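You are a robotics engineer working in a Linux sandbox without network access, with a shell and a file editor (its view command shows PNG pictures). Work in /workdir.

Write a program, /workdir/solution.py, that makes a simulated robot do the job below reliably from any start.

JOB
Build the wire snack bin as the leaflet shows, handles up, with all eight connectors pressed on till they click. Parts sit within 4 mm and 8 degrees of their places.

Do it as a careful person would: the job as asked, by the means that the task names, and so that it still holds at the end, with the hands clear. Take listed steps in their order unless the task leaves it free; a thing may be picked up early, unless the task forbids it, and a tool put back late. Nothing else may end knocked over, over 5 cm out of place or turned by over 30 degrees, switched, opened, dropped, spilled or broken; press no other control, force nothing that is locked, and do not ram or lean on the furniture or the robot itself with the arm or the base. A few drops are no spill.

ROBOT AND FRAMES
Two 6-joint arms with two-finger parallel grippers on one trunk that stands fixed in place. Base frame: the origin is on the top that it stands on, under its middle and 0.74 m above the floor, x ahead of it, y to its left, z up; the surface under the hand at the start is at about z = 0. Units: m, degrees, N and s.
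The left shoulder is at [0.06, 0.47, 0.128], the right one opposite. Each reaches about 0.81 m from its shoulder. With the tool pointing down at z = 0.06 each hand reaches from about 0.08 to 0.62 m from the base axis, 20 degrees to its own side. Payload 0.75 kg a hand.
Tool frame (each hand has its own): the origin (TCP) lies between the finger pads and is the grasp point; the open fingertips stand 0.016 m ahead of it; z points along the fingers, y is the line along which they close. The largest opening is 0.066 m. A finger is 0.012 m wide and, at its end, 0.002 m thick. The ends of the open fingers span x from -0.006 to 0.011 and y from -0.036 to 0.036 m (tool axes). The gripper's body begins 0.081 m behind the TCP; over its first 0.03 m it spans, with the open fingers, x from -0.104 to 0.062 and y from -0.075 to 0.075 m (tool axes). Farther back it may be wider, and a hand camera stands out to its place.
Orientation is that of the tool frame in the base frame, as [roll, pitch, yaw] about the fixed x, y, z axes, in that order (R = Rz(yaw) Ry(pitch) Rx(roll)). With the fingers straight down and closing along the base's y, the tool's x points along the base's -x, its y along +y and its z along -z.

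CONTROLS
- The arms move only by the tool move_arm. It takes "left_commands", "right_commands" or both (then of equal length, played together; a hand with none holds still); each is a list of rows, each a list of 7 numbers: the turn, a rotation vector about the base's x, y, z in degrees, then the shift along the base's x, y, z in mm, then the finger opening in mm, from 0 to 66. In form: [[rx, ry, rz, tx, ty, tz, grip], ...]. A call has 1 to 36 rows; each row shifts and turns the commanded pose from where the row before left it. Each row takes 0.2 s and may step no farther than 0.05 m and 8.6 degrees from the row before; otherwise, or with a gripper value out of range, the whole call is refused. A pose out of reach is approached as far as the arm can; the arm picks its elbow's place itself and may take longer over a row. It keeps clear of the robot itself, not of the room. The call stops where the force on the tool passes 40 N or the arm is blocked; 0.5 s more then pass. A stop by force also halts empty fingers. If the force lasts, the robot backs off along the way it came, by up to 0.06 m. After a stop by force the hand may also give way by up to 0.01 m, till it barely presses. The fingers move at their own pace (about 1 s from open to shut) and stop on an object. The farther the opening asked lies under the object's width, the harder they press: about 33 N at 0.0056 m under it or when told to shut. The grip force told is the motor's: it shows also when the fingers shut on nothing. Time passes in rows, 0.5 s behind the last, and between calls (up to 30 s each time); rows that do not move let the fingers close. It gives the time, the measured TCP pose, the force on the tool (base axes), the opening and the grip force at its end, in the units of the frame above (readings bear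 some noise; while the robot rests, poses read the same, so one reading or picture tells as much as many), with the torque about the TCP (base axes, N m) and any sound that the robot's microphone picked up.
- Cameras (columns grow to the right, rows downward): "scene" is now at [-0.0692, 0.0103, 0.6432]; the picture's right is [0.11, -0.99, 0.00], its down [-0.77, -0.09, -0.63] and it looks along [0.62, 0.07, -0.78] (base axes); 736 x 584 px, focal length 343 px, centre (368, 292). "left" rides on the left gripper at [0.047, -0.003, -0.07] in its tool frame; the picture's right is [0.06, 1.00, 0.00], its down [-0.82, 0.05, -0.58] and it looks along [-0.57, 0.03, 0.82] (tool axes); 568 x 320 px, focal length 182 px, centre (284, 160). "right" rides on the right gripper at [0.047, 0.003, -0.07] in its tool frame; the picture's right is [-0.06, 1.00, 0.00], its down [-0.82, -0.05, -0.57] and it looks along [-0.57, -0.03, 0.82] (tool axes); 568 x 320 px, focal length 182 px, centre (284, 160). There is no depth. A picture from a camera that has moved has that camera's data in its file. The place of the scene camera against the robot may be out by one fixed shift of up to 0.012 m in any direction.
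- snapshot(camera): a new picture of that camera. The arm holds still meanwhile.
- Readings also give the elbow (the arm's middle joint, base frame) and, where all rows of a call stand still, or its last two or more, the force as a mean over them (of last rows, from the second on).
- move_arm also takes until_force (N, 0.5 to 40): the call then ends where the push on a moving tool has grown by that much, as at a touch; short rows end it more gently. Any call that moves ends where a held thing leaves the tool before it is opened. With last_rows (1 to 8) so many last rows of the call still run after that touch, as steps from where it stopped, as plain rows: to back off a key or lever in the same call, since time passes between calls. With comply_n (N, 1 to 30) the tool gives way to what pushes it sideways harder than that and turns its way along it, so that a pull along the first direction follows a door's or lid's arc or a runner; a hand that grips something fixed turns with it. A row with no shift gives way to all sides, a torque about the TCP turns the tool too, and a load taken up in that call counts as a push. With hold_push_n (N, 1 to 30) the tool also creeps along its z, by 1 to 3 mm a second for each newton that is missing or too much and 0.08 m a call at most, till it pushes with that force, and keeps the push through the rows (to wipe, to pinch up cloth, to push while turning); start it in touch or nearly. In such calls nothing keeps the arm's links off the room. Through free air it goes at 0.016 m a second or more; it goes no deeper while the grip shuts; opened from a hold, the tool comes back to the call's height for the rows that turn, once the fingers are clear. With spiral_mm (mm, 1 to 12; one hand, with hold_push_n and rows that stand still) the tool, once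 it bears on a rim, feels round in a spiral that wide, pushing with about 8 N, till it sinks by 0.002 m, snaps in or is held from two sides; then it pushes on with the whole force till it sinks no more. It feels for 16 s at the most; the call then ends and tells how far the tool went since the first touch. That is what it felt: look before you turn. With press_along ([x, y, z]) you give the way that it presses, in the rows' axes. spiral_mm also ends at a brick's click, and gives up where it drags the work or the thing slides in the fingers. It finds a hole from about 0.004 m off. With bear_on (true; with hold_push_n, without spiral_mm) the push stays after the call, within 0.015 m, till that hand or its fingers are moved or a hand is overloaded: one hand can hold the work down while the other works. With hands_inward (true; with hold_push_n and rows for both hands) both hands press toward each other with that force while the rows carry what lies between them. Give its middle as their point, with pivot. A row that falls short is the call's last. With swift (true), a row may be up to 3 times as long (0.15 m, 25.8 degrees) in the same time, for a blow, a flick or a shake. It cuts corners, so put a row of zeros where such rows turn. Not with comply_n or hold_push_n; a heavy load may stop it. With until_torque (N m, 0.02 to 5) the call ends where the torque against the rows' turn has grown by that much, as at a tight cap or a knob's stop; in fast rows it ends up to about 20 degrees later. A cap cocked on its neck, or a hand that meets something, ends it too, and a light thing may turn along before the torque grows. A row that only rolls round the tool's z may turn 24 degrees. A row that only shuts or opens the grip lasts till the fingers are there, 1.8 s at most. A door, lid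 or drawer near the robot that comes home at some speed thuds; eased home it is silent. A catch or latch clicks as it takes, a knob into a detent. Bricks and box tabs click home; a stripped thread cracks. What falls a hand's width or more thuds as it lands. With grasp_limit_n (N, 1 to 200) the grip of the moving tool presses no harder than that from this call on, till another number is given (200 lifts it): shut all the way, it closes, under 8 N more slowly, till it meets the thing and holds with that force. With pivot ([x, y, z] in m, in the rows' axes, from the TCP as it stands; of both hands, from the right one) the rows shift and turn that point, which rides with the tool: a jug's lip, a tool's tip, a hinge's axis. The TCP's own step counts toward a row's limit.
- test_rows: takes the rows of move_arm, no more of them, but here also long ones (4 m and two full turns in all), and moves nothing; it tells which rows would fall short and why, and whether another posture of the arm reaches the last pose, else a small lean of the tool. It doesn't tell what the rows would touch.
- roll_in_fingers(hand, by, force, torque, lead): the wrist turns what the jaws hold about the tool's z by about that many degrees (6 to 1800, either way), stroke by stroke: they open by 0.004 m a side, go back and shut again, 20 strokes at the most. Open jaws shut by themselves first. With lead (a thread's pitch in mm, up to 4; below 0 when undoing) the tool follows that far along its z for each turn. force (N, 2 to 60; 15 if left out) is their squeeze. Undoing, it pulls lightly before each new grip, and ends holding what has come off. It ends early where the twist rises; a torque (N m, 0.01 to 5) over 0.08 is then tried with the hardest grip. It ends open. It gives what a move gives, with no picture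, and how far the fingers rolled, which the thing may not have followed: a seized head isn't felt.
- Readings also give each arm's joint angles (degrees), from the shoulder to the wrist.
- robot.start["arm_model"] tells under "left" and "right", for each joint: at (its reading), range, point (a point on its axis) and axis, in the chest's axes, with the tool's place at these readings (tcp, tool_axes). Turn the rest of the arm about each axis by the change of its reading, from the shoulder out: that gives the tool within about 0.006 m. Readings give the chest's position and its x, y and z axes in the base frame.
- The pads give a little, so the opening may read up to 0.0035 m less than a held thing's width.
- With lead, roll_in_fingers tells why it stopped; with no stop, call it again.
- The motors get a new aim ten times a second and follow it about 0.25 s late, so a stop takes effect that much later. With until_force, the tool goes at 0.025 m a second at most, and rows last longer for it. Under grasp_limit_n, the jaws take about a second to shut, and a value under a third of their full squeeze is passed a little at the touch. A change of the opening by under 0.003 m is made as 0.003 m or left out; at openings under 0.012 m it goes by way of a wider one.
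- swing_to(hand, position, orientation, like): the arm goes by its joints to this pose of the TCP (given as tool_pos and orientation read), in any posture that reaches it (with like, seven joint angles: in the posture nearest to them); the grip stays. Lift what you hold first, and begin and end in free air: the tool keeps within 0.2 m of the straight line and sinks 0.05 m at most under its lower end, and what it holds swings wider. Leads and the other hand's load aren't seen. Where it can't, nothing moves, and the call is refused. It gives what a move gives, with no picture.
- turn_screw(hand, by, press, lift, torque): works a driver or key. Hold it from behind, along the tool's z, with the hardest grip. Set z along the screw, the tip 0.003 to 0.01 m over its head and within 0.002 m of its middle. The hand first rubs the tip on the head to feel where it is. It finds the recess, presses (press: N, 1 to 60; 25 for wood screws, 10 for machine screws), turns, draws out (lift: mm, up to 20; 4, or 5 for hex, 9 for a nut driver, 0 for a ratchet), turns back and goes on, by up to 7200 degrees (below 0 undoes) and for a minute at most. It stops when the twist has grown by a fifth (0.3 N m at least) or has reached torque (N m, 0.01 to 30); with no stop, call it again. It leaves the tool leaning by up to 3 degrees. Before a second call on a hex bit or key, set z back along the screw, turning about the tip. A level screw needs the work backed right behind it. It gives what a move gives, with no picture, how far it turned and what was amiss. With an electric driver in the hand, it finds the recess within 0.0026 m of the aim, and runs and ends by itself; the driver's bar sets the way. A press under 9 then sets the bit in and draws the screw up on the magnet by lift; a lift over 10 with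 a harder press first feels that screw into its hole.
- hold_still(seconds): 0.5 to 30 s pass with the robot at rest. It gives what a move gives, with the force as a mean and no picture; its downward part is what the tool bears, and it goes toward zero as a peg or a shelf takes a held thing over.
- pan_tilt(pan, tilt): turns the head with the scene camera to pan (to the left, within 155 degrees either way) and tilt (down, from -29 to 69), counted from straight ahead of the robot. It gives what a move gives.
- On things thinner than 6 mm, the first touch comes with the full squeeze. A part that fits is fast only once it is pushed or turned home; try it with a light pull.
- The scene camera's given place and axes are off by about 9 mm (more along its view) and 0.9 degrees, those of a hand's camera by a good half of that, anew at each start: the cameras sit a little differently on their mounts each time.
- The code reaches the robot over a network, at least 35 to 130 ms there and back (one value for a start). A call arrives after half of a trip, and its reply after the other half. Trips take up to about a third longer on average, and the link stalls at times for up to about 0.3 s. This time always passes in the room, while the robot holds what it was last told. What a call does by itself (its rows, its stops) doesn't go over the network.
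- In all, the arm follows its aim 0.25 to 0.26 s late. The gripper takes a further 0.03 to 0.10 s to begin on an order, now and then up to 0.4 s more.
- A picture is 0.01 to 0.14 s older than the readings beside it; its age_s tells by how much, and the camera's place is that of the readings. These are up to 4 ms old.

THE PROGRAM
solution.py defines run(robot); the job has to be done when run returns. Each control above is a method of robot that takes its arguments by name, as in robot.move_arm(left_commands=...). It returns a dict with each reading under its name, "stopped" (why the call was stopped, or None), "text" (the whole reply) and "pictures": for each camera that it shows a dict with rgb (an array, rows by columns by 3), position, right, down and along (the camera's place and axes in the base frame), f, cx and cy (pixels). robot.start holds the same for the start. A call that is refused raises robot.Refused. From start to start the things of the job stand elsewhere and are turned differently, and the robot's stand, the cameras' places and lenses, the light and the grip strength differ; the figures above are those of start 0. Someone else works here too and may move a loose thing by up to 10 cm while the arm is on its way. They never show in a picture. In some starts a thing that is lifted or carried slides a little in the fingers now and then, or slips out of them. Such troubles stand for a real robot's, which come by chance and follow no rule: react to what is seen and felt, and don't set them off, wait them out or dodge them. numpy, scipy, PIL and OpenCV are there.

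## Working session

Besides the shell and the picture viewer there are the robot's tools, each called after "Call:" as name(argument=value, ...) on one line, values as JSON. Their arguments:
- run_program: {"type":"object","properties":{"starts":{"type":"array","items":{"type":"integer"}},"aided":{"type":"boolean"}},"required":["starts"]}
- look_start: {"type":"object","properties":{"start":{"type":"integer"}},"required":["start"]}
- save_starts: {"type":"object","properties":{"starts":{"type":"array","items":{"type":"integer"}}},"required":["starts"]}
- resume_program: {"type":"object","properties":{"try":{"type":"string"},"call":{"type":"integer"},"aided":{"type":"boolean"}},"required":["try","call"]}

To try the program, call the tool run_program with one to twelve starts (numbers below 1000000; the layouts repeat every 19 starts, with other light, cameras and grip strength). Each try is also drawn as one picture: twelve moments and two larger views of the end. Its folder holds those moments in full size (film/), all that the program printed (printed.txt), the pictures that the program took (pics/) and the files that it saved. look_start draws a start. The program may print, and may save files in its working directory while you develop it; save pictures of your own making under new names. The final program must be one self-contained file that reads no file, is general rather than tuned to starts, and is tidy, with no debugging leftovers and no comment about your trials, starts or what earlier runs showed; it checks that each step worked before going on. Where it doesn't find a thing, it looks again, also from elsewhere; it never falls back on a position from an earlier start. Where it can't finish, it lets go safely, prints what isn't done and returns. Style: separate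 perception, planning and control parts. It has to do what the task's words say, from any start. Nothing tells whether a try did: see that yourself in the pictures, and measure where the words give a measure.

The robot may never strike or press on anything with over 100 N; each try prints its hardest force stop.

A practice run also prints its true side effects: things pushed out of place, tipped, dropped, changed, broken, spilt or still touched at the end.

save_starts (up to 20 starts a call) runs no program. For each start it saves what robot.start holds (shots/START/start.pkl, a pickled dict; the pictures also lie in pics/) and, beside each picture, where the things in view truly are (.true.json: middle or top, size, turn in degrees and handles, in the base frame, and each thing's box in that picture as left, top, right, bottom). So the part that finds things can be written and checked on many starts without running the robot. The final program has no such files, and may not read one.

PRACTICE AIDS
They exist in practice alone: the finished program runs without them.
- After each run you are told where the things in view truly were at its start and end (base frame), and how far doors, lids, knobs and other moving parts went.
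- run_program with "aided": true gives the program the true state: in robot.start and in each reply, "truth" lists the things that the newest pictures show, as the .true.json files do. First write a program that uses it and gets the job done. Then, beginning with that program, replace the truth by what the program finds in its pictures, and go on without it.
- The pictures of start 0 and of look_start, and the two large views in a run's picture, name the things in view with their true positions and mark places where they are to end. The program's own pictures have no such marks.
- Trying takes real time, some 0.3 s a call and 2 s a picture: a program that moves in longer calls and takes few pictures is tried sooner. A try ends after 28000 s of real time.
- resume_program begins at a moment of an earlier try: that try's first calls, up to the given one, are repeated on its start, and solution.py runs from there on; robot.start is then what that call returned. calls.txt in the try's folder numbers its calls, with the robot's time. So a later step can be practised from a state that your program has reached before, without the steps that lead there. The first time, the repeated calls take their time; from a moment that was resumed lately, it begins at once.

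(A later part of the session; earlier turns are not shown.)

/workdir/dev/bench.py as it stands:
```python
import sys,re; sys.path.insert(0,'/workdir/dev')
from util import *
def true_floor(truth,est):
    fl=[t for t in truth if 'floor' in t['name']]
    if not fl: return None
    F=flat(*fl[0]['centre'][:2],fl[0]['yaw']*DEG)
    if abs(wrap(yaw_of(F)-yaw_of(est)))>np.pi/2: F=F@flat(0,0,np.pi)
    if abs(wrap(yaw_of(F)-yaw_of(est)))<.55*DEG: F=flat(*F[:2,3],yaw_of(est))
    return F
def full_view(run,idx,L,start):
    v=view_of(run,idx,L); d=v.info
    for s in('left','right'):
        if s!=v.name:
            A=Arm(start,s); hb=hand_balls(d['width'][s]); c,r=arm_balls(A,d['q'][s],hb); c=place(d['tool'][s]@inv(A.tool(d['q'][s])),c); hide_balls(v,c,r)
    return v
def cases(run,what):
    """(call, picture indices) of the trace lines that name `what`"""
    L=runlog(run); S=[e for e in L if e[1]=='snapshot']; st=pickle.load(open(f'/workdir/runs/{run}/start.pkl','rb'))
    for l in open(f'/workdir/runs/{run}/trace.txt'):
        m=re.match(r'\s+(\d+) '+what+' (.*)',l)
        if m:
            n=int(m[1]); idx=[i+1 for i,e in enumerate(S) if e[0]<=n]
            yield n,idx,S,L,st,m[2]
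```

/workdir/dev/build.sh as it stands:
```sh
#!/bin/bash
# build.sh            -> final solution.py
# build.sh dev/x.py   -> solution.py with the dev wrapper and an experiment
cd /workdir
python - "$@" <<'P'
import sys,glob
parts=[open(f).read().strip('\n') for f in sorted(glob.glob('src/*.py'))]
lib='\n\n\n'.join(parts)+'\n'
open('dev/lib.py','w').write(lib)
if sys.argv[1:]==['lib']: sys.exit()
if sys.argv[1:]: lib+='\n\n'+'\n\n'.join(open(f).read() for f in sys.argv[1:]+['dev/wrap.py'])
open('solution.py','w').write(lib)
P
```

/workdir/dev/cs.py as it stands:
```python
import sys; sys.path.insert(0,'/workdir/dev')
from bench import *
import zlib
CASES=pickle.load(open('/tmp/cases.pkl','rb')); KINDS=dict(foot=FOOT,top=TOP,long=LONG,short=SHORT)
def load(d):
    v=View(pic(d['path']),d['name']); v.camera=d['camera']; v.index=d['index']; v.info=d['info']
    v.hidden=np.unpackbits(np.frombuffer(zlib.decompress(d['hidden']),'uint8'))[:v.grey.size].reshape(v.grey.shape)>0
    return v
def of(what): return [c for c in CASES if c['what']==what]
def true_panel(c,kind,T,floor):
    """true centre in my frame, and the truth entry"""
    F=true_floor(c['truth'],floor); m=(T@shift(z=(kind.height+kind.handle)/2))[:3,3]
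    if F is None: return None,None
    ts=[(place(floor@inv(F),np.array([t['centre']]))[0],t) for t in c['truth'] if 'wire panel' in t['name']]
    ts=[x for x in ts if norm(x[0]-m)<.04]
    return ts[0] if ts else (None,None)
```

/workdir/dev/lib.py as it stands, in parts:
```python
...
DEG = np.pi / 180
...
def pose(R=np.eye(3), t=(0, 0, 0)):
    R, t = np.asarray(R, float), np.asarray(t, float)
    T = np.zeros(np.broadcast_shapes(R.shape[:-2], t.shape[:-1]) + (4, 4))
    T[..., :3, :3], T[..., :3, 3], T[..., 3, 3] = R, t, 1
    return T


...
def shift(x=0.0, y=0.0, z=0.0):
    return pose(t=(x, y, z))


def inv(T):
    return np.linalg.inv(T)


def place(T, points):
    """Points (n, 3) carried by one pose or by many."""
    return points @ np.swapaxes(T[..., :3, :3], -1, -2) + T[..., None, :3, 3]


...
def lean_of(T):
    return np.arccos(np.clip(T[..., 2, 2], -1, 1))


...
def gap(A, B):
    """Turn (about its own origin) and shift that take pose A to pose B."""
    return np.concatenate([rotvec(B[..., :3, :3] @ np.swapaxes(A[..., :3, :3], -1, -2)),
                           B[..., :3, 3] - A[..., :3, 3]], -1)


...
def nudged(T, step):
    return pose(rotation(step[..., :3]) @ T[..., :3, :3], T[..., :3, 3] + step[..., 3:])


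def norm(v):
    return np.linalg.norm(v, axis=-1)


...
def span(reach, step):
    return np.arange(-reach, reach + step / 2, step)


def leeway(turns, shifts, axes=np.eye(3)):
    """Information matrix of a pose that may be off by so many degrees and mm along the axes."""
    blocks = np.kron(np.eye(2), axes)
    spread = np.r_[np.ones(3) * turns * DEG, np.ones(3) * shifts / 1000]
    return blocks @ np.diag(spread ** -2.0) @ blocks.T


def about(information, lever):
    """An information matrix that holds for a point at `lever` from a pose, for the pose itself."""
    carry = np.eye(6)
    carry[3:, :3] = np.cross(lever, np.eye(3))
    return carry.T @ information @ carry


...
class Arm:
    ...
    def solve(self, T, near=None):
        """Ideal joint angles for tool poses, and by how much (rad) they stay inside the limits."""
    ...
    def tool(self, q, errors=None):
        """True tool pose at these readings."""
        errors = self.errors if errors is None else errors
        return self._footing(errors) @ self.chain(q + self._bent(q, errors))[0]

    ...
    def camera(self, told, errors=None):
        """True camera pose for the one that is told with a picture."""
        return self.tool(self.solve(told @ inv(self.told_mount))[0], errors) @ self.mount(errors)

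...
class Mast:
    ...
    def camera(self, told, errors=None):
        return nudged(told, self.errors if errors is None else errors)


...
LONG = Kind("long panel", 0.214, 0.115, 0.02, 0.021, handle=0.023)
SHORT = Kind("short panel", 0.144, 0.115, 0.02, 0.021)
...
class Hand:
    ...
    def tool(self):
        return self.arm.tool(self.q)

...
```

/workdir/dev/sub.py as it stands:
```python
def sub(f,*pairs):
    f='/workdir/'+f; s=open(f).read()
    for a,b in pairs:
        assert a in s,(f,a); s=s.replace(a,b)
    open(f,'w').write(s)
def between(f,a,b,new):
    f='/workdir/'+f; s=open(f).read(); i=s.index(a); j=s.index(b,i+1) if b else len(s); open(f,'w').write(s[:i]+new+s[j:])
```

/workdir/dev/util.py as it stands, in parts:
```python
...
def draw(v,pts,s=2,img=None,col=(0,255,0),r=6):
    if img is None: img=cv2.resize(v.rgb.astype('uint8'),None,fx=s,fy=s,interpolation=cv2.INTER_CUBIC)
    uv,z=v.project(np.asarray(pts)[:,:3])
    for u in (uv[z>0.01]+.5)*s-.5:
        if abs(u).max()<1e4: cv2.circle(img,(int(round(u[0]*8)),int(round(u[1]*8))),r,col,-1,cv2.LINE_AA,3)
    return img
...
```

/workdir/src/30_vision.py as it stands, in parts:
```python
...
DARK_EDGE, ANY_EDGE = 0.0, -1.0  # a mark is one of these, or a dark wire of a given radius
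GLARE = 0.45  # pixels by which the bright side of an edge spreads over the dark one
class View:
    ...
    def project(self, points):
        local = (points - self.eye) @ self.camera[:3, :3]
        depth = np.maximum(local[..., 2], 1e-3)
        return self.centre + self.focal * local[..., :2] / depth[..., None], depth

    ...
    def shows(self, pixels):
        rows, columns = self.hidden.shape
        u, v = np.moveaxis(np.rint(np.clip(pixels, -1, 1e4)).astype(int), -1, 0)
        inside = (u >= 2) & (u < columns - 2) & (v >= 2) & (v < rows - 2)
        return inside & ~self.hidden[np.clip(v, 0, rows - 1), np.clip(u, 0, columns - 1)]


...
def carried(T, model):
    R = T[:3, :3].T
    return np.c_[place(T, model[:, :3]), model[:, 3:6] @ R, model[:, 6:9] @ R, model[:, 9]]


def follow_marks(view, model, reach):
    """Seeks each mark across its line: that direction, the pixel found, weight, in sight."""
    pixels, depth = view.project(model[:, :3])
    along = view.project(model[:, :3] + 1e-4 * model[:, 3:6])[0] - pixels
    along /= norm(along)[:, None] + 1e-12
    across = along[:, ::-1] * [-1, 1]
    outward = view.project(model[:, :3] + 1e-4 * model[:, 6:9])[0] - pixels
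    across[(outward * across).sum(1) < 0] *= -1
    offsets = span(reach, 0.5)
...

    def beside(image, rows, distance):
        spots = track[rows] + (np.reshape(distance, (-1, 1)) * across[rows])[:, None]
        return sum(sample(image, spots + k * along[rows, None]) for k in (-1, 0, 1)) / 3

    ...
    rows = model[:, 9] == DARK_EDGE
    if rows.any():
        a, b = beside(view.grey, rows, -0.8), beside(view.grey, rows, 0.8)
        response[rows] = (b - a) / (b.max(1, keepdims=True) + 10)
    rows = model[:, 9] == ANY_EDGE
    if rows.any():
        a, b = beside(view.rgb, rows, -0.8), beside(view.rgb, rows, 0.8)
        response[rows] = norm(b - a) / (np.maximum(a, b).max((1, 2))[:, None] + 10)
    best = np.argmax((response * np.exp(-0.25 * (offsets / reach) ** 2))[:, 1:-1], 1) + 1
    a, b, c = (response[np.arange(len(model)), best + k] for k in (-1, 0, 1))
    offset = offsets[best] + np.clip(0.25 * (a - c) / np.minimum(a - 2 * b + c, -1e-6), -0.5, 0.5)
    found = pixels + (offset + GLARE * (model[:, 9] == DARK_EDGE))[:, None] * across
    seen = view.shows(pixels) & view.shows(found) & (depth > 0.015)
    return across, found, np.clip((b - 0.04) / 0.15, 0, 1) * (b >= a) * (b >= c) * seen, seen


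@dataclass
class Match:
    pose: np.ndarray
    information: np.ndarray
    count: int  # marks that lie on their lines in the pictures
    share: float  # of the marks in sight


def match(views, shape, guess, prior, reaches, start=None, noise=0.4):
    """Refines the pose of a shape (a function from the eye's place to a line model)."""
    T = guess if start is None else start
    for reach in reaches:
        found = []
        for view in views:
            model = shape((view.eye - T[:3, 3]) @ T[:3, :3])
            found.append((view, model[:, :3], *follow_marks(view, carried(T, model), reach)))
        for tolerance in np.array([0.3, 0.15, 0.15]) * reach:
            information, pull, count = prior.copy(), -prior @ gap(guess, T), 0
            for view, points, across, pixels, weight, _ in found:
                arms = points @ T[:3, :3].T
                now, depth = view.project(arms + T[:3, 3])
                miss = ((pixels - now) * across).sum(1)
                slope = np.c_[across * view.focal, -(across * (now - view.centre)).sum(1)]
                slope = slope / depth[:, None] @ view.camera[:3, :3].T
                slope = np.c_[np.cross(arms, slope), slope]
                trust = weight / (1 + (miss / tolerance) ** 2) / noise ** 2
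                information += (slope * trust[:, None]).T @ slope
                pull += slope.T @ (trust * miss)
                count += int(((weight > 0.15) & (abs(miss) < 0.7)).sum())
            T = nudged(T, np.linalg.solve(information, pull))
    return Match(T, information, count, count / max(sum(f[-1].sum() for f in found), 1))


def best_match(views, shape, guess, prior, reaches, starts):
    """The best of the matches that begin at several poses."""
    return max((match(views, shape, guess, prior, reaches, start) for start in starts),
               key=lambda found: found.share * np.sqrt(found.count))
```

```bash
cd /workdir && cp -r src src_bak_011 && python - <<'P'
import sys; sys.path.insert(0,'dev')
from sub import *
between('src/30_vision.py','def follow_marks(','    def beside(','''def outlined(view, shape, T):
    """A shape (a function from the eye's place to a line model) at the pose T, for one view."""
    return carried(T, shape((view.eye - T[:3, 3]) @ T[:3, :3]))


def profiles(view, model, offsets):
    """For each mark: its pixel, the way across its line, and how well it fits at each offset."""
    pixels, depth = view.project(model[:, :3])
    along = view.project(model[:, :3] + 1e-4 * model[:, 3:6])[0] - pixels
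    along /= norm(along)[:, None] + 1e-12
    across = along[:, ::-1] * [-1, 1]
    outward = view.project(model[:, :3] + 1e-4 * model[:, 6:9])[0] - pixels
    across[(outward * across).sum(1) < 0] *= -1
    pixels = np.where(depth[:, None] > 0.015, pixels + GLARE * (model[:, 9:] == DARK_EDGE) * 0, -1e3)
    track = pixels[:, None] + offsets[:, None] * across[:, None]

''')
between('src/30_vision.py','    best = np.argmax((response','@dataclass','''    return pixels, across, response


def strength(response):
    return np.clip((response - 0.04) / 0.15, 0, 1)


def follow_marks(view, model, reach):
    """Seeks each mark across its line: that direction, the pixel found, weight, in sight."""
    offsets = span(reach, 0.5)
    pixels, across, response = profiles(view, model, offsets)
    best = np.argmax((response * np.exp(-0.25 * (offsets / reach) ** 2))[:, 1:-1], 1) + 1
    a, b, c = (response[np.arange(len(model)), best + k] for k in (-1, 0, 1))
    offset = offsets[best] + np.clip(0.25 * (a - c) / np.minimum(a - 2 * b + c, -1e-6), -0.5, 0.5)
    found = pixels + (offset + GLARE * (model[:, 9] == DARK_EDGE))[:, None] * across
    seen = view.shows(pixels) & view.shows(found)
    return across, found, strength(b) * (b >= a) * (b >= c) * seen, seen


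def pixel_slopes(view, points, centre, across):
    """How far points move across their lines as their shape turns about `centre` and shifts."""
    pixels, depth = view.project(points)
    slope = np.c_[across * view.focal, -(across * (pixels - view.centre)).sum(1)]
    slope = slope / depth[:, None] @ view.camera[:3, :3].T
    return np.c_[np.cross(points - centre, slope), slope]


def search(views, shape, guess, prior, reach=16):
    """The pose within the leeway of a guess that lays the most marks on lines, by random trials."""
    offsets, slopes, tables = span(reach, 0.5), [], []
    for view in views:
        model = outlined(view, shape, guess)
        pixels, across, response = profiles(view, model, offsets)
        seen = view.shows(pixels)
        slopes.append(pixel_slopes(view, model[seen, :3], guess[:3, 3], across[seen]))
        tables.append(np.tanh(response[seen] / 0.25))
    spread = np.linalg.cholesky(inv(prior))
    slopes, table = np.float32(2 * np.vstack(slopes) @ spread), np.vstack(tables)
    table = np.pad(np.maximum(table, 0) - np.maximum(table, 0).mean(1, keepdims=True), ((0, 0), (1, 1)))
    table, rows = np.float32(table), np.arange(len(table))[:, None]
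    random = np.random.default_rng(0)
    trials = 1.3 * random.normal(size=(4000, 6))
    for keep, stir in (150, 0.35), (60, 0.2), (25, 0.1), (10, 0.05), (1, 0):
        columns = np.clip(slopes @ np.float32(trials.T) + (2 * reach + 1.5), 0, table.shape[1] - 1)
        scores = table[rows, columns.astype(int)].sum(0) - 0.5 * (trials ** 2).sum(1)
        best = trials[np.argsort(-scores)[:keep]]
        trials = np.vstack([best, np.repeat(best, 1500 // keep, 0) + stir * random.normal(size=(1500, 6))])
    search.score = scores.max() / max(len(table), 1); search.u = best[0]
    return nudged(guess, spread @ best[0])


''')
between('src/30_vision.py','def match(views','def best_match','''def match(views, shape, guess, prior, reaches, start=None, noise=0.4):
    """Refines the pose of a shape, from the guess or from another start."""
    T = guess if start is None else start
    for reach in reaches:
        found = []
        for view in views:
            model = shape((view.eye - T[:3, 3]) @ T[:3, :3])
            found.append((view, model[:, :3], *follow_marks(view, carried(T, model), reach)))
        for tolerance in np.array([0.3, 0.15, 0.15]) * reach:
            information, pull, count = prior.copy(), -prior @ gap(guess, T), 0
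            for view, points, across, pixels, weight, _ in found:
                points = place(T, points)
                miss = ((pixels - view.project(points)[0]) * across).sum(1)
                slope = pixel_slopes(view, points, T[:3, 3], across)
                trust = weight / (1 + (miss / tolerance) ** 2) / noise ** 2
                information += (slope * trust[:, None]).T @ slope
                pull += slope.T @ (trust * miss)
                count += int(((weight > 0.15) & (abs(miss) < 0.7)).sum())
            T = nudged(T, np.linalg.solve(information, pull))
    return Match(T, information, count, count / max(sum(f[-1].sum() for f in found), 1))


''')
sub('src/30_vision.py',("pixels + GLARE * (model[:, 9:] == DARK_EDGE) * 0, -1e3","pixels, -1e3"))
P
dev/build.sh lib; cat > dev/t_held.py <<'P'
from cs import *
rng=np.random.default_rng(1); t0=time.time()
for i,c in enumerate(of('sight_held_panel')):
    V=[load(d) for d in c['V']]; d=V[-1].info; side='left' if d['load']['left'] else 'right'
    kind=LONG if 'long' in d['load'][side][0] else SHORT; tool=d['tool'][side]; guess=tool@d['load'][side][1]
    ctr,t=true_panel(c,kind,guess,d['floor'])
    if ctr is None: continue
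    prior=about(leeway([1.5,5,1],[4,1,4],guess[:3,:3]),(tool-guess)[:3,3]); shape=partial(panel_shape,kind)
    err=lambda T:((T@shift(z=(kind.height+kind.handle)/2))[:3,3]-ctr)@T[:3,:3]*1000
    s=search(V,shape,guess,prior); f=match(V,shape,guess,prior,(2,1.5),s)
    print(i,c['run'][4:],c['n'],'+'.join(v.name[0] for v in V),kind.name[0],'guess',err(guess).round(0),'new',err(f.pose).round(1),'t %.1f/%d'%(lean_of(f.pose)/DEG,t['tilt']),'sc %.2f sh %.2f n %d u %.1f'%(search.score,f.share,f.count,norm(search.u)))
print(time.time()-t0)
P
cd dev; python t_held.py
```

```text
0 start1 181 s l guess [-4. -0.  6.] new [ 1.5 -1.8 -2.5] t 8.3/8 sc 0.45 sh 0.87 n 306 u 2.3
1 start1 193 s+l l guess [-0.  0. -2.] new [ 1.6  0.5 -0.2] t 7.9/8 sc 0.41 sh 0.71 n 307 u 1.4
2 start1 197 r+l l guess [ 1.  0. -3.] new [-0.9  1.3  1.2] t 0.9/1 sc 0.40 sh 0.72 n 266 u 1.6
3 start1 231 s l guess [-4.  1. -1.] new [ 1.4 -0.2 -1.6] t 3.2/3 sc 0.46 sh 0.87 n 306 u 1.5
4 start1 243 s+l l guess [ 3.  1. -1.] new [2.8 2.1 1. ] t 2.8/3 sc 0.39 sh 0.67 n 262 u 1.4
5 start1 247 r+l l guess [ 1. -1. -3.] new [ 4.1 -2.6 -5.4] t 1.4/1 sc 0.21 sh 0.57 n 82 u 2.2
6 start1 276 s s guess [ 3. -1. -4.] new [ 1.  -0.9 -1.7] t 5.1/5 sc 0.46 sh 0.85 n 192 u 1.6
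7 start1 288 s+l s guess [1. 0. 0.] new [ 1.8 -0.2 -0.6] t 3.9/5 sc 0.45 sh 0.74 n 227 u 0.6
8 start1 292 r+l s guess [-2.  0. -0.] new [-2.9 -2.3 -0.7] t 1.8/1 sc 0.43 sh 0.85 n 250 u 1.9
9 start1 327 s s guess [-2. -2. -1.] new [ 0.3 -1.4 -1.3] t 3.4/3 sc 0.50 sh 0.91 n 212 u 1.0
10 start1 339 s+l s guess [-1. -0. -0.] new [ 0.4 -1.1 -0.6] t 3.0/4 sc 0.50 sh 0.78 n 245 u 0.4
11 start1 343 r+l s guess [ 2.  1. -2.] new [-0.5 -0.4 -1.2] t 2.7/2 sc 0.35 sh 0.68 n 199 u 1.1
12 start2 188 s l guess [ 2.  2. -1.] new [ 2.3  2.  -0.9] t 2.7/3 sc 0.42 sh 0.90 n 314 u 0.7
13 start2 199 s+l l guess [4. 2. 1.] new [ 2.4  3.  -0. ] t 3.3/3 sc 0.40 sh 0.82 n 280 u 0.8
14 start2 203 r+l l guess [-0.  0. -0.] new [-0.4 -0.   0.5] t 0.5/0 sc 0.39 sh 0.79 n 261 u 0.5
15 start2 231 r+l l guess [ 3. -0. -3.] new [-0.4 -0.   0.2] t 1.1/1 sc 0.40 sh 0.81 n 272 u 1.0
16 start2 241 r+l l guess [ 1. -3. -7.] new [-1.8 -1.2 -6.4] t 3.6/1 sc 0.17 sh 0.41 n 53 u 2.5
17 start2 257 r+l l guess [ 8. -4. -5.] new [ 4.4 -3.  -5.9] t 3.2/2 sc 0.23 sh 0.46 n 63 u 1.6
18 start2 261 r+l l guess [ 16.  -6. -12.] new [ 5.5 -5.5 -3.1] t 4.9/6 sc 0.28 sh 0.66 n 229 u 3.5
19 start2 265 r+l l guess [ 5. -5. -7.] new [ 0.4 -2.  -0.8] t 3.4/3 sc 0.37 sh 0.79 n 257 u 2.7
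20 start2 294 r+l l guess [10. -1. -9.] new [  1.3  -1.6 -14.4] t 0.8/1 sc 0.39 sh 0.70 n 252 u 2.9
21 start2 298 r+l l guess [-1. -1.  1.] new [-1.2 -1.1  1.6] t 1.6/1 sc 0.18 sh 0.50 n 64 u 1.1
22 start2 327 s l guess [-1. -1.  1.] new [ 0.7 -1.2 -0.4] t 2.7/3 sc 0.35 sh 0.81 n 284 u 0.6
23 start2 338 s+l l guess [ 1. -1.  5.] new [-0.1  0.6  0.5] t 3.4/3 sc 0.34 sh 0.71 n 244 u 1.3
24 start2 342 r+l l guess [-1.  1. -0.] new [ -0.8   1.3 -12.6] t 0.9/1 sc 0.26 sh 0.53 n 185 u 2.9
25 start2 369 s s guess [ 1. -2.  0.] new [ 1.7 -2.8 -1.6] t 3.0/2 sc 0.33 sh 0.73 n 166 u 0.9
26 start2 380 s+l s guess [ 2. -2.  5.] new [ 0.7 -0.6  0.6] t 3.5/3 sc 0.33 sh 0.66 n 170 u 1.4
27 start2 384 r+l s guess [ 3. -0.  0.] new [-0.2 -0.4  0.6] t 1.4/1 sc 0.50 sh 0.91 n 241 u 0.8
28 start2 415 s s guess [ 0. -2.  1.] new [ 1.2 -2.8 -0.7] t 4.0/4 sc 0.32 sh 0.68 n 155 u 1.0
29 start2 426 s+l s guess [ 2. -2.  5.] new [ 0.4 -1.2  0.7] t 4.4/4 sc 0.31 sh 0.66 n 168 u 1.4
30 start2 433 s s guess [ 0. -1. -2.] new [ 0.8 -1.4 -0.1] t 0.9/1 sc 0.32 sh 0.78 n 165 u 0.8
31 start2 444 s+r s guess [ 0. -3. -1.] new [ 0.9 -1.   0.5] t 0.9/1 sc 0.39 sh 0.81 n 236 u 1.6
32 start2 487 s s guess [ 1. -1.  0.] new [ 1.5 -1.6 -1. ] t 3.6/4 sc 0.29 sh 0.68 n 155 u 0.9
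33 start2 498 s+l s guess [ 0. -2.  5.] new [-0.  -0.4  1. ] t 4.0/4 sc 0.31 sh 0.68 n 174 u 1.3
34 start2 504 s s guess [ 1. -1. -1.] new [ 1.1 -1.1 -0. ] t 1.2/1 sc 0.32 sh 0.73 n 156 u 0.7
35 start2 515 s+r s guess [ 1. -3.  1.] new [ 0.8 -0.2  1. ] t 1.4/1 sc 0.34 sh 0.77 n 219 u 2.9
36 start2 558 s s guess [ 0. -2. -0.] new [ 0.4 -2.   0.1] t 4.0/4 sc 0.30 sh 0.71 n 162 u 0.5
37 start2 569 s+l s guess [ 1. -2.  5.] new [ 0.6 -0.3  1.3] t 4.4/4 sc 0.32 sh 0.70 n 179 u 1.7
38 start2 576 s s guess [ 1. -1. -1.] new [ 0.6 -1.3  1.1] t 2.2/2 sc 0.35 sh 0.80 n 167 u 1.1
39 start2 587 s+r s guess [-1. -3.  0.] new [ 0.8 -1.3  0.5] t 2.0/2 sc 0.41 sh 0.82 n 234 u 1.4
40 start2 631 s s guess [-0. -2. -0.] new [ 0.6 -1.8 -0.3] t 3.5/4 sc 0.30 sh 0.71 n 162 u 0.7
41 start2 642 s+l s guess [ 1. -2.  4.] new [ 0.3 -1.1  0.9] t 4.1/4 sc 0.30 sh 0.69 n 173 u 1.1
42 start2 649 s s guess [ 0. -1. -0.] new [ 0.5 -1.4  0.3] t 0.9/1 sc 0.34 sh 0.76 n 161 u 0.4
43 start2 660 s+r s guess [-0. -3.  2.] new [ 0.8 -1.6 -0.3] t 1.1/1 sc 0.36 sh 0.80 n 231 u 1.5
44 start2 701 s s guess [ 0. -2.  1.] new [ 0.5 -1.3  0.2] t 3.6/4 sc 0.31 sh 0.72 n 164 u 0.4
45 start2 712 s+l s guess [ 1. -2.  7.] new [ 0.1 -0.8  1.7] t 4.2/4 sc 0.31 sh 0.71 n 182 u 1.8
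46 start2 718 s s guess [ 1.  0. -1.] new [ 0.6 -0.2  0.6] t 1.6/2 sc 0.31 sh 0.75 n 162 u 0.7
47 start2 729 s+r s guess [ 0. -4.  1.] new [ 0.1 -1.3  0.9] t 2.0/2 sc 0.34 sh 0.78 n 223 u 3.3
48 start2 771 s s guess [-0. -2.  1.] new [ 0.9 -2.4 -0.3] t 3.9/4 sc 0.29 sh 0.71 n 163 u 0.6
49 start2 782 s+l s guess [ 1. -2.  6.] new [-0.1 -0.8  1. ] t 4.3/4 sc 0.30 sh 0.69 n 177 u 1.5
50 start2 788 s s guess [ 1. -0. -2.] new [ 0.9 -1.   0.1] t 1.6/1 sc 0.34 sh 0.73 n 155 u 1.6
51 start2 799 s+r s guess [ 2. -4.  0.] new [ 0.4 -1.6  0.5] t 1.7/2 sc 0.32 sh 0.78 n 224 u 3.0
52 start2 847 s s guess [-0. -2.  0.] new [ 0.6 -2.1 -0.5] t 4.3/4 sc 0.28 sh 0.69 n 158 u 1.1
53 start2 858 s+l s guess [ 1. -2.  5.] new [ 1.  -0.9  0.1] t 5.3/5 sc 0.31 sh 0.66 n 167 u 1.3
54 start2 865 s s guess [ 0. -1. -2.] new [ 0.5 -1.5  0.3] t 1.6/1 sc 0.36 sh 0.84 n 179 u 0.8
55 start2 876 s+r s guess [-1. -2.  1.] new [ 0.1 -0.7  1.1] t 1.5/1 sc 0.38 sh 0.83 n 237 u 1.2
56 start2 921 s s guess [ 0. -2.  0.] new [ 1.3 -2.5 -0.7] t 2.8/3 sc 0.32 sh 0.69 n 159 u 0.5
57 start2 932 s+l s guess [-1. -2.  0.] new [-0.2 -0.3  0.7] t 3.3/3 sc 0.33 sh 0.72 n 174 u 1.4
58 start2 939 s s guess [-1.  0. -2.] new [ 0.  -0.1  1.2] t 1.3/1 sc 0.34 sh 0.79 n 158 u 0.8
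59 start2 950 s+r s guess [-0. -3.  3.] new [ 0.7 -1.6  0.4] t 1.5/2 sc 0.42 sh 0.81 n 244 u 1.2
60 start2 987 s s guess [ 0. -2.  0.] new [ 0.6 -1.6 -0.5] t 3.5/4 sc 0.29 sh 0.67 n 154 u 0.9
61 start2 998 s+l s guess [ 1. -2.  5.] new [ 0.2 -0.8  1.5] t 4.3/4 sc 0.31 sh 0.71 n 180 u 1.7
62 start2 1004 s s guess [ 0. -0.  1.] new [ 0.7 -0.8  1.1] t 1.7/1 sc 0.33 sh 0.71 n 151 u 0.7
63 start2 1015 s+r s guess [ 1. -3.  0.] new [ 0.6 -0.4  0.4] t 1.8/2 sc 0.33 sh 0.77 n 215 u 2.4
64 start2 1052 s s guess [-1. -2.  1.] new [ 0.4 -2.2 -0.3] t 3.5/3 sc 0.30 sh 0.69 n 157 u 1.2
65 start2 1063 s+l s guess [ 0. -2.  6.] new [-0.1 -0.9  0.8] t 4.1/4 sc 0.29 sh 0.69 n 174 u 1.4
66 start2 1070 s s guess [ 0. -1. -1.] new [ 0.3 -1.2  0.5] t 1.4/1 sc 0.36 sh 0.83 n 174 u 0.8
67 start2 1081 s+r s guess [-1. -2.  1.] new [ 0.7 -0.6  0.7] t 1.4/1 sc 0.43 sh 0.87 n 247 u 1.1
68 start4 182 s l guess [-10.   4.   0.] new [-7.6  3.4 -0.7] t 0.1/0 sc 0.37 sh 0.88 n 285 u 0.5
69 start4 193 s+l l guess [-9.  3.  0.] new [-7.8  3.1 -0.2] t 0.9/1 sc 0.38 sh 0.85 n 269 u 0.6
70 start4 197 r+l l guess [1. 1. 2.] new [ 0.1  0.2 -0.1] t 2.0/2 sc 0.38 sh 0.83 n 287 u 0.9
71 start4 201 r+l l guess [ 0.  1. -2.] new [ 0.8 -0.  -0.1] t 0.5/0 sc 0.39 sh 0.84 n 296 u 1.0
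72 start4 228 s l guess [-3. -2.  1.] new [-0.9 -3.  -0.8] t 1.5/2 sc 0.39 sh 0.88 n 306 u 0.6
73 start4 239 s+l l guess [ 0. -1. -1.] new [ 0.  -1.   0.5] t 1.4/2 sc 0.43 sh 0.83 n 283 u 0.5
74 start4 243 r+l l guess [-0.  1.  0.] new [-1.3 -0.   0.3] t 1.7/2 sc 0.34 sh 0.80 n 258 u 0.5
75 start4 273 s s guess [-2. -0.  1.] new [ 0.3 -1.  -0.7] t 2.3/2 sc 0.32 sh 0.74 n 171 u 0.5
76 start4 284 s+l s guess [-2. -1.  0.] new [-0.5  0.5  1. ] t 1.9/2 sc 0.37 sh 0.78 n 198 u 1.3
77 start4 288 r+l s guess [ 2. -3. -2.] new [-4.6  0.2  3.3] t 5.0/4 sc 0.39 sh 0.64 n 74 u 2.2
78 start4 292 r+l s guess [ 6. -3.  7.] new [3.5 0.1 2.5] t 4.5/6 sc 0.69 sh 0.93 n 100 u 2.4
79 start4 307 r+l s guess [ 3. -0.  3.] new [-0.9 -0.3  0.3] t 2.5/2 sc 0.37 sh 0.74 n 193 u 1.1
80 start4 337 r+l s guess [-2. -2.  1.] new [-3.8 -0.4  2.5] t 1.5/1 sc 0.37 sh 0.46 n 52 u 1.6
81 start4 341 r+l s guess [ 6. -2.  7.] new [ 1.2 -0.1 -1.7] t 5.4/6 sc 0.57 sh 0.93 n 115 u 2.1
82 start4 345 r+l s guess [ 4. -0. -1.] new [-0.9 -0.  -0.2] t 0.5/0 sc 0.37 sh 0.75 n 193 u 1.0
83 start10 216 s l guess [-1. -0.  0.] new [-0.  -0.2 -0.8] t 0.5/0 sc 0.48 sh 0.85 n 299 u 0.6
84 start10 227 s+l l guess [ 1.  1. -1.] new [ 0.7 -0.4 -0.3] t 0.8/1 sc 0.46 sh 0.79 n 304 u 1.8
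85 start10 231 r+l l guess [ 1. -0. -2.] new [-1.2 -1.3 -0.8] t 2.2/3 sc 0.43 sh 0.81 n 307 u 0.8
86 start10 260 s l guess [ 1. -1. -0.] new [ 1.5 -1.2 -1.1] t 0.2/0 sc 0.43 sh 0.81 n 270 u 0.2
87 start10 271 s+l l guess [-0. -1. -0.] new [0.2 0.5 1.6] t 0.9/1 sc 0.34 sh 0.73 n 261 u 1.5
88 start10 275 r+l l guess [  2.  -0. -13.] new [ -1.4   1.6 -13.2] t 5.0/6 sc 0.28 sh 0.53 n 173 u 2.4
89 start15 213 s l guess [ 2. -1.  1.] new [ 0.1 -3.1 -1.4] t 5.2/5 sc 0.52 sh 0.91 n 319 u 0.6
90 start15 224 s+l l guess [ 1. -1. -0.] new [0.  0.  0.6] t 5.3/5 sc 0.49 sh 0.82 n 305 u 1.2
91 start15 228 r+l l guess [ 0.  2. -2.] new [0.8 1.6 0.8] t 1.1/1 sc 0.40 sh 0.80 n 279 u 1.2
92 start15 244 r+l l guess [-2.  0.  6.] new [-0.8 -0.4  0.1] t 6.0/6 sc 0.37 sh 0.76 n 276 u 2.3
93 start15 248 r+l l guess [-2. -0.  1.] new [-0.9  0.6  0.6] t 0.8/2 sc 0.38 sh 0.74 n 260 u 1.0
94 start15 278 r+l l guess [ 1. -1.  6.] new [-0.4 -1.   0.3] t 0.5/0 sc 0.42 sh 0.85 n 314 u 1.6
95 start15 302 r+l l guess [-1. -0. -0.] new [-0.6  0.1 -0.3] t 0.7/0 sc 0.43 sh 0.84 n 306 u 0.5
96 start15 331 s l guess [ 3. -1.  0.] new [ 1.8 -2.6 -1.3] t 2.7/3 sc 0.50 sh 0.87 n 306 u 0.7
97 start15 342 s+l l guess [ 1. -1. -0.] new [ 1.3 -0.7  0.5] t 2.9/3 sc 0.50 sh 0.79 n 293 u 0.3
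98 start15 346 r+l l guess [-1.  1.  1.] new [-0.4  0.7 -0. ] t 0.8/1 sc 0.37 sh 0.76 n 263 u 0.8
99 start15 371 r+l l guess [ 0. -0.  0.] new [ 0.1  0.3 -0.1] t 0.2/0 sc 0.37 sh 0.80 n 286 u 0.6
100 start15 395 r+l l guess [-1. -0. -0.] new [-0.6  0.3 -0.4] t 0.6/1 sc 0.37 sh 0.79 n 276 u 0.2
101 start15 424 s s guess [ 2. -1.  0.] new [-0.2 -2.3 -1. ] t 4.3/4 sc 0.38 sh 0.72 n 166 u 0.5
102 start15 435 s+l s guess [ 0. -1. -1.] new [-0.  -0.3  1.2] t 4.2/4 sc 0.42 sh 0.73 n 193 u 1.2
103 start15 440 r+l s guess [1. 3. 2.] new [1.3 0.7 4.4] t 1.7/2 sc 0.40 sh 0.58 n 67 u 1.8
104 start15 467 r+l s guess [-4.  1. -6.] new [0.9 0.4 0.3] t 2.8/3 sc 0.37 sh 0.60 n 68 u 2.3
105 start15 497 s s guess [ 2. -1.  5.] new [-1.  -2.6 -1.2] t 5.7/6 sc 0.45 sh 0.81 n 189 u 1.3
106 start15 508 s+l s guess [-0. -0. -3.] new [-0.3  0.5  0.2] t 5.7/6 sc 0.52 sh 0.79 n 206 u 1.2
107 start15 512 r+l s guess [-0.  0.  0.] new [ 0.1 -0.4 -0.1] t 0.8/1 sc 0.32 sh 0.67 n 170 u 0.7
5.273476600646973
```

```bash
cd /workdir/dev && cat > /tmp/s.py <<'P'
import sys; sys.path.insert(0,'/workdir/dev')
from cs import *
ims=[]
for i in map(int,sys.argv[1:]):
    c=of('sight_held_panel')[i]; V=[load(d) for d in c['V']]; d=V[-1].info; side='left' if d['load']['left'] else 'right'
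    kind=LONG if 'long' in d['load'][side][0] else SHORT; tool=d['tool'][side]; guess=tool@d['load'][side][1]
    prior=about(leeway([1.5,5,1],[4,1,4],guess[:3,:3]),(tool-guess)[:3,3]); shape=partial(panel_shape,kind)
    s=search(V,shape,guess,prior); f=match(V,shape,guess,prior,(2,1.5),s); v=V[0]
    im=draw(v,outlined(v,partial(panel_shape,kind,mesh=False),f.pose),3,r=8); u=v.project((f.pose@shift(z=.06))[:3,3])[0]*3
    im=np.pad(im,((300,300),(300,300),(0,0))); x,y=u.astype(int)+300; ims.append(im[y-220:y+220,x-270:x+270])
while len(ims)%3: ims.append(ims[0]*0)
cv2.imwrite('/tmp/a.png',np.vstack([np.hstack(ims[i:i+3]) for i in range(0,len(ims),3)])[...,::-1])
P
python /tmp/s.py 20 24 88 18 5 16
```

```text
(no output)
```

View /tmp/a.png

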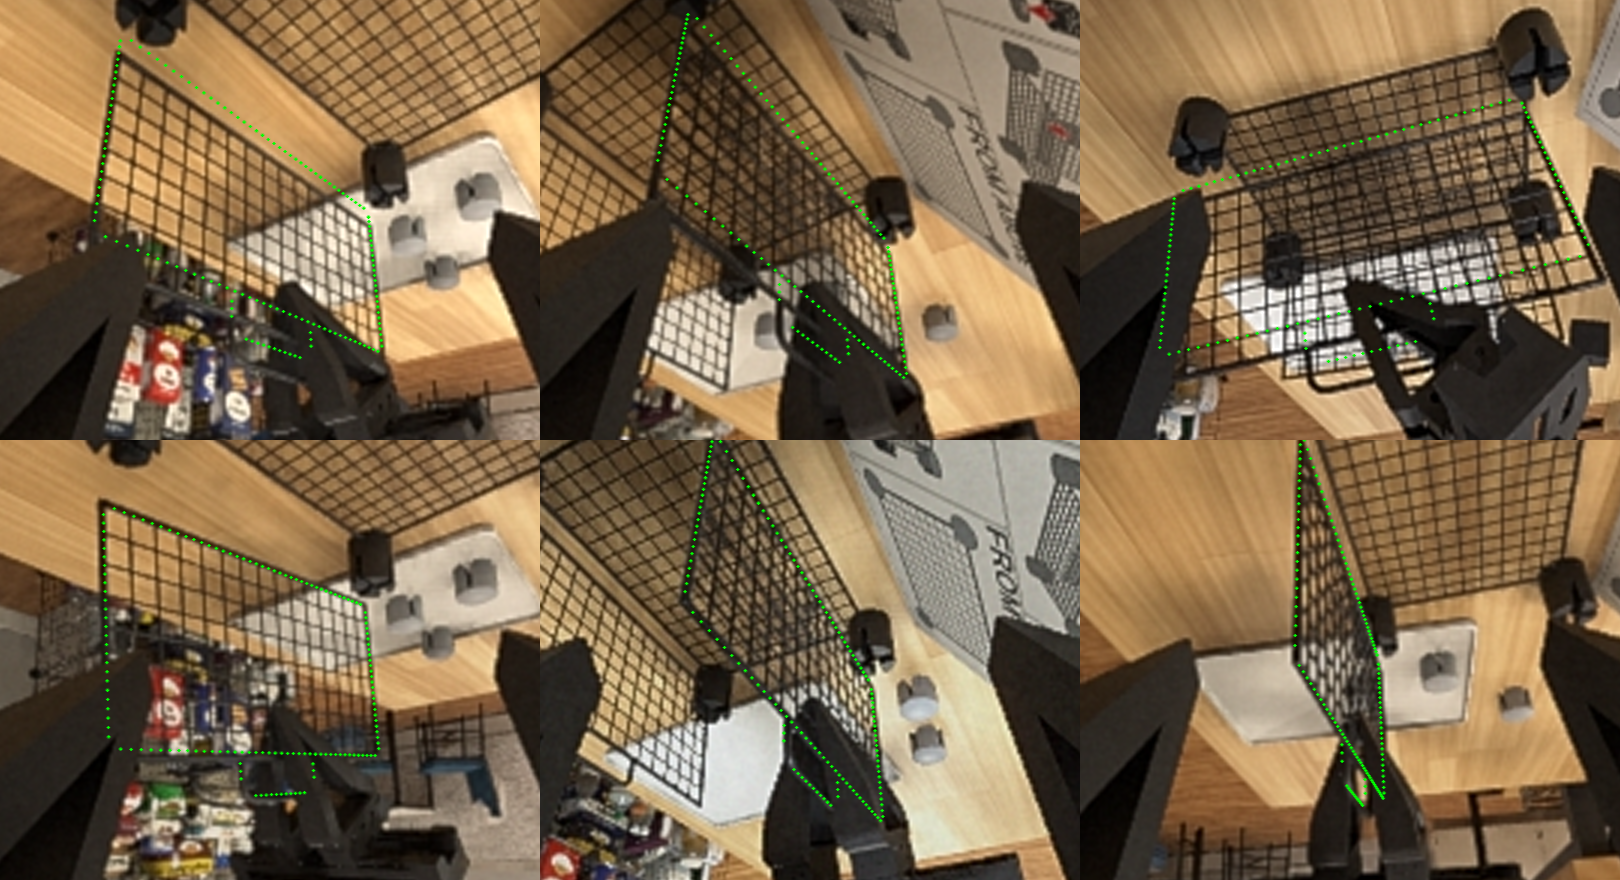

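```bash
cd /workdir && python - <<'P'
import sys; sys.path.insert(0,'dev')
from sub import *
s=open('src/30_vision.py').read()
s+='''

def match_mesh(views, shape, guess, prior, cell):
    """The best fit of a wire panel; as its mesh repeats, the fits one cell aside are tried too."""
    found = match(views, shape, guess, prior, (2, 1.5), search(views, shape, guess, prior))
    for _ in range(2):
        asides = [found.pose @ shift(*way * step) for step in cell for way in (-1, 1)]
        rival = best_match(views, shape, guess, prior, (2, 1.5), asides)
        if rival.merit <= found.merit:
            break
        found = rival
    found.rival = rival.merit / max(found.merit, 1e-9)
    return found
'''
open('src/30_vision.py','w').write(s)
sub('src/30_vision.py',("    share: float  # of the marks in sight\n","""    share: float  # of the marks in sight

    @property
    def merit(self):
        return self.share * np.sqrt(self.count)
"""),("key=lambda found: found.share * np.sqrt(found.count))","key=lambda found: found.merit)"))
P
dev/build.sh lib; cat > dev/t_held.py <<'P'
from cs import *
rng=np.random.default_rng(1); t0=time.time(); rows=[]
for i,c in enumerate(of('sight_held_panel')):
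    V=[load(d) for d in c['V']]; d=V[-1].info; side='left' if d['load']['left'] else 'right'
    kind=LONG if 'long' in d['load'][side][0] else SHORT; tool=d['tool'][side]; guess=tool@d['load'][side][1]
    ctr,t=true_panel(c,kind,guess,d['floor'])
    if ctr is None or (c['run']=='011_start2' and c['n']>600): continue
    prior=about(leeway([1.5,5,1],[4,1,4],guess[:3,:3]),(tool-guess)[:3,3]); shape=partial(panel_shape,kind)
    err=lambda T:((T@shift(z=(kind.height+kind.handle)/2))[:3,3]-ctr)@T[:3,:3]*1000
    cell=np.array([[.014,0,0],[0,0,.014]])
    f=match_mesh(V,shape,guess,prior,cell)
    neg=[match_mesh(V,shape,guess@shift(*s),prior,cell) for s in ((0,.03,.007),(0,-.03,.007))]
    e=err(f.pose); rows.append((f.share,f.count,norm(e),max(n.share for n in neg)))
    if norm(e)>3.2 or f.share<.62 or max(n.share for n in neg)>.5: print(i,c['run'][4:],c['n'],'+'.join(v.name[0] for v in V),kind.name[0],'guess',err(guess).round(0),'new',e.round(1),'t %.1f/%d'%(lean_of(f.pose)/DEG,t['tilt']),'sh %.2f n %d rival %.2f'%(f.share,f.count,f.rival),'neg',np.round([n.share for n in neg],2))
print(time.time()-t0,len(rows))
P
cd dev; python t_held.py
```

```text
0 start1 181 s l guess [-4. -0.  6.] new [ 1.5 -1.8 -2.5] t 8.3/8 sh 0.87 n 306 rival 0.88 neg [0.55 0.58]
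1 start1 193 s+l l guess [-0.  0. -2.] new [ 1.6  0.5 -0.2] t 7.9/8 sh 0.71 n 307 rival 0.85 neg [0.49 0.53]
3 start1 231 s l guess [-4.  1. -1.] new [ 1.4 -0.2 -1.6] t 3.2/3 sh 0.87 n 306 rival 0.83 neg [0.51 0.6 ]
4 start1 243 s+l l guess [ 3.  1. -1.] new [2.8 2.1 1. ] t 2.8/3 sh 0.67 n 262 rival 0.92 neg [0.52 0.48]
5 start1 247 r+l l guess [ 1. -1. -3.] new [ 4.1 -2.6 -5.4] t 1.4/1 sh 0.57 n 82 rival 0.89 neg [0.23 0.25]
6 start1 276 s s guess [ 3. -1. -4.] new [ 1.  -0.9 -1.7] t 5.1/5 sh 0.85 n 192 rival 0.76 neg [0.59 0.57]
8 start1 292 r+l s guess [-2.  0. -0.] new [-2.9 -2.3 -0.7] t 1.8/1 sh 0.85 n 250 rival 0.77 neg [0.32 0.34]
9 start1 327 s s guess [-2. -2. -1.] new [ 0.3 -1.4 -1.3] t 3.4/3 sh 0.91 n 212 rival 0.81 neg [0.56 0.63]
10 start1 339 s+l s guess [-1. -0. -0.] new [ 0.4 -1.1 -0.6] t 3.0/4 sh 0.78 n 245 rival 0.79 neg [0.5  0.52]
12 start2 188 s l guess [ 2.  2. -1.] new [ 2.3  2.  -0.9] t 2.7/3 sh 0.90 n 314 rival 0.80 neg [0.54 0.45]
13 start2 199 s+l l guess [4. 2. 1.] new [ 2.4  3.  -0. ] t 3.3/3 sh 0.82 n 280 rival 0.78 neg [0.55 0.43]
16 start2 241 r+l l guess [ 1. -3. -7.] new [-2.7 -1.3  3. ] t 7.9/1 sh 0.42 n 54 rival 1.00 neg [0.32 0.18]
17 start2 257 r+l l guess [ 8. -4. -5.] new [ 4.4 -3.  -5.9] t 3.2/2 sh 0.46 n 63 rival 0.93 neg [0.31 0.19]
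18 start2 261 r+l l guess [ 16.  -6. -12.] new [ 5.5 -5.5 -3.1] t 4.9/6 sh 0.66 n 229 rival 0.85 neg [0.39 0.27]
20 start2 294 r+l l guess [10. -1. -9.] new [ 1.  -1.2 -0.2] t 0.8/1 sh 0.78 n 254 rival 0.90 neg [0.44 0.52]
21 start2 298 r+l l guess [-1. -1.  1.] new [ 1.5 -0.  -8.2] t 3.2/1 sh 0.57 n 72 rival 1.00 neg [0.3  0.13]
22 start2 327 s l guess [-1. -1.  1.] new [ 0.7 -1.2 -0.4] t 2.7/3 sh 0.81 n 284 rival 0.71 neg [0.48 0.58]
24 start2 342 r+l l guess [-1.  1. -0.] new [-0.7  1.1  0.7] t 1.0/1 sh 0.62 n 203 rival 0.82 neg [0.18 0.28]
25 start2 369 s s guess [ 1. -2.  0.] new [ 1.7 -2.8 -1.6] t 3.0/2 sh 0.73 n 166 rival 0.85 neg [0.41 0.43]
28 start2 415 s s guess [ 0. -2.  1.] new [ 1.2 -2.8 -0.7] t 4.0/4 sh 0.68 n 155 rival 0.82 neg [0.49 0.53]
34 start2 504 s s guess [ 1. -1. -1.] new [ 1.1 -1.1 -0. ] t 1.2/1 sh 0.73 n 156 rival 0.95 neg [0.47 0.52]
68 start4 182 s l guess [-10.   4.   0.] new [-7.6  3.4 -0.7] t 0.1/0 sh 0.88 n 285 rival 0.87 neg [0.35 0.61]
69 start4 193 s+l l guess [-9.  3.  0.] new [-7.8  3.1 -0.2] t 0.9/1 sh 0.85 n 269 rival 0.88 neg [0.37 0.38]
72 start4 228 s l guess [-3. -2.  1.] new [-0.9 -3.  -0.8] t 1.5/2 sh 0.88 n 306 rival 0.81 neg [0.58 0.64]
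73 start4 239 s+l l guess [ 0. -1. -1.] new [ 0.  -1.   0.5] t 1.4/2 sh 0.83 n 283 rival 0.86 neg [0.47 0.54]
75 start4 273 s s guess [-2. -0.  1.] new [ 0.3 -1.  -0.7] t 2.3/2 sh 0.74 n 171 rival 0.79 neg [0.49 0.57]
77 start4 288 r+l s guess [ 2. -3. -2.] new [-4.6  0.2  3.3] t 5.0/4 sh 0.64 n 74 rival 0.88 neg [0.21 0.26]
78 start4 292 r+l s guess [ 6. -3.  7.] new [3.5 0.1 2.5] t 4.5/6 sh 0.93 n 100 rival 0.96 neg [0.43 0.32]
80 start4 337 r+l s guess [-2. -2.  1.] new [ 0.9 -0.6  9.7] t 2.0/1 sh 0.51 n 53 rival 1.00 neg [0.19 0.22]
83 start10 216 s l guess [-1. -0.  0.] new [-0.  -0.2 -0.8] t 0.5/0 sh 0.85 n 299 rival 0.80 neg [0.54 0.57]
84 start10 227 s+l l guess [ 1.  1. -1.] new [ 0.7 -0.4 -0.3] t 0.8/1 sh 0.79 n 304 rival 0.89 neg [0.49 0.54]
89 start15 213 s l guess [ 2. -1.  1.] new [ 0.1 -3.1 -1.4] t 5.2/5 sh 0.91 n 319 rival 0.79 neg [0.54 0.59]
90 start15 224 s+l l guess [ 1. -1. -0.] new [0.  0.  0.6] t 5.3/5 sh 0.82 n 305 rival 0.80 neg [0.48 0.51]
96 start15 331 s l guess [ 3. -1.  0.] new [ 1.8 -2.6 -1.3] t 2.7/3 sh 0.87 n 306 rival 0.79 neg [0.52 0.59]
97 start15 342 s+l l guess [ 1. -1. -0.] new [ 1.3 -0.7  0.5] t 2.9/3 sh 0.79 n 293 rival 0.88 neg [0.5 0.5]
101 start15 424 s s guess [ 2. -1.  0.] new [-0.2 -2.3 -1. ] t 4.3/4 sh 0.72 n 166 rival 0.91 neg [0.52 0.56]
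103 start15 440 r+l s guess [1. 3. 2.] new [1.3 0.7 4.4] t 1.7/2 sh 0.58 n 67 rival 0.80 neg [0.27 0.08]
104 start15 467 r+l s guess [-4.  1. -6.] new [0.9 0.4 0.3] t 2.8/3 sh 0.60 n 68 rival 0.92 neg [0.19 0.05]
105 start15 497 s s guess [ 2. -1.  5.] new [-1.  -2.6 -1.2] t 5.7/6 sh 0.81 n 189 rival 0.84 neg [0.56 0.53]
106 start15 508 s+l s guess [-0. -0. -3.] new [-0.3  0.5  0.2] t 5.7/6 sh 0.79 n 206 rival 0.86 neg [0.47 0.52]
19.1222927570343 80
```

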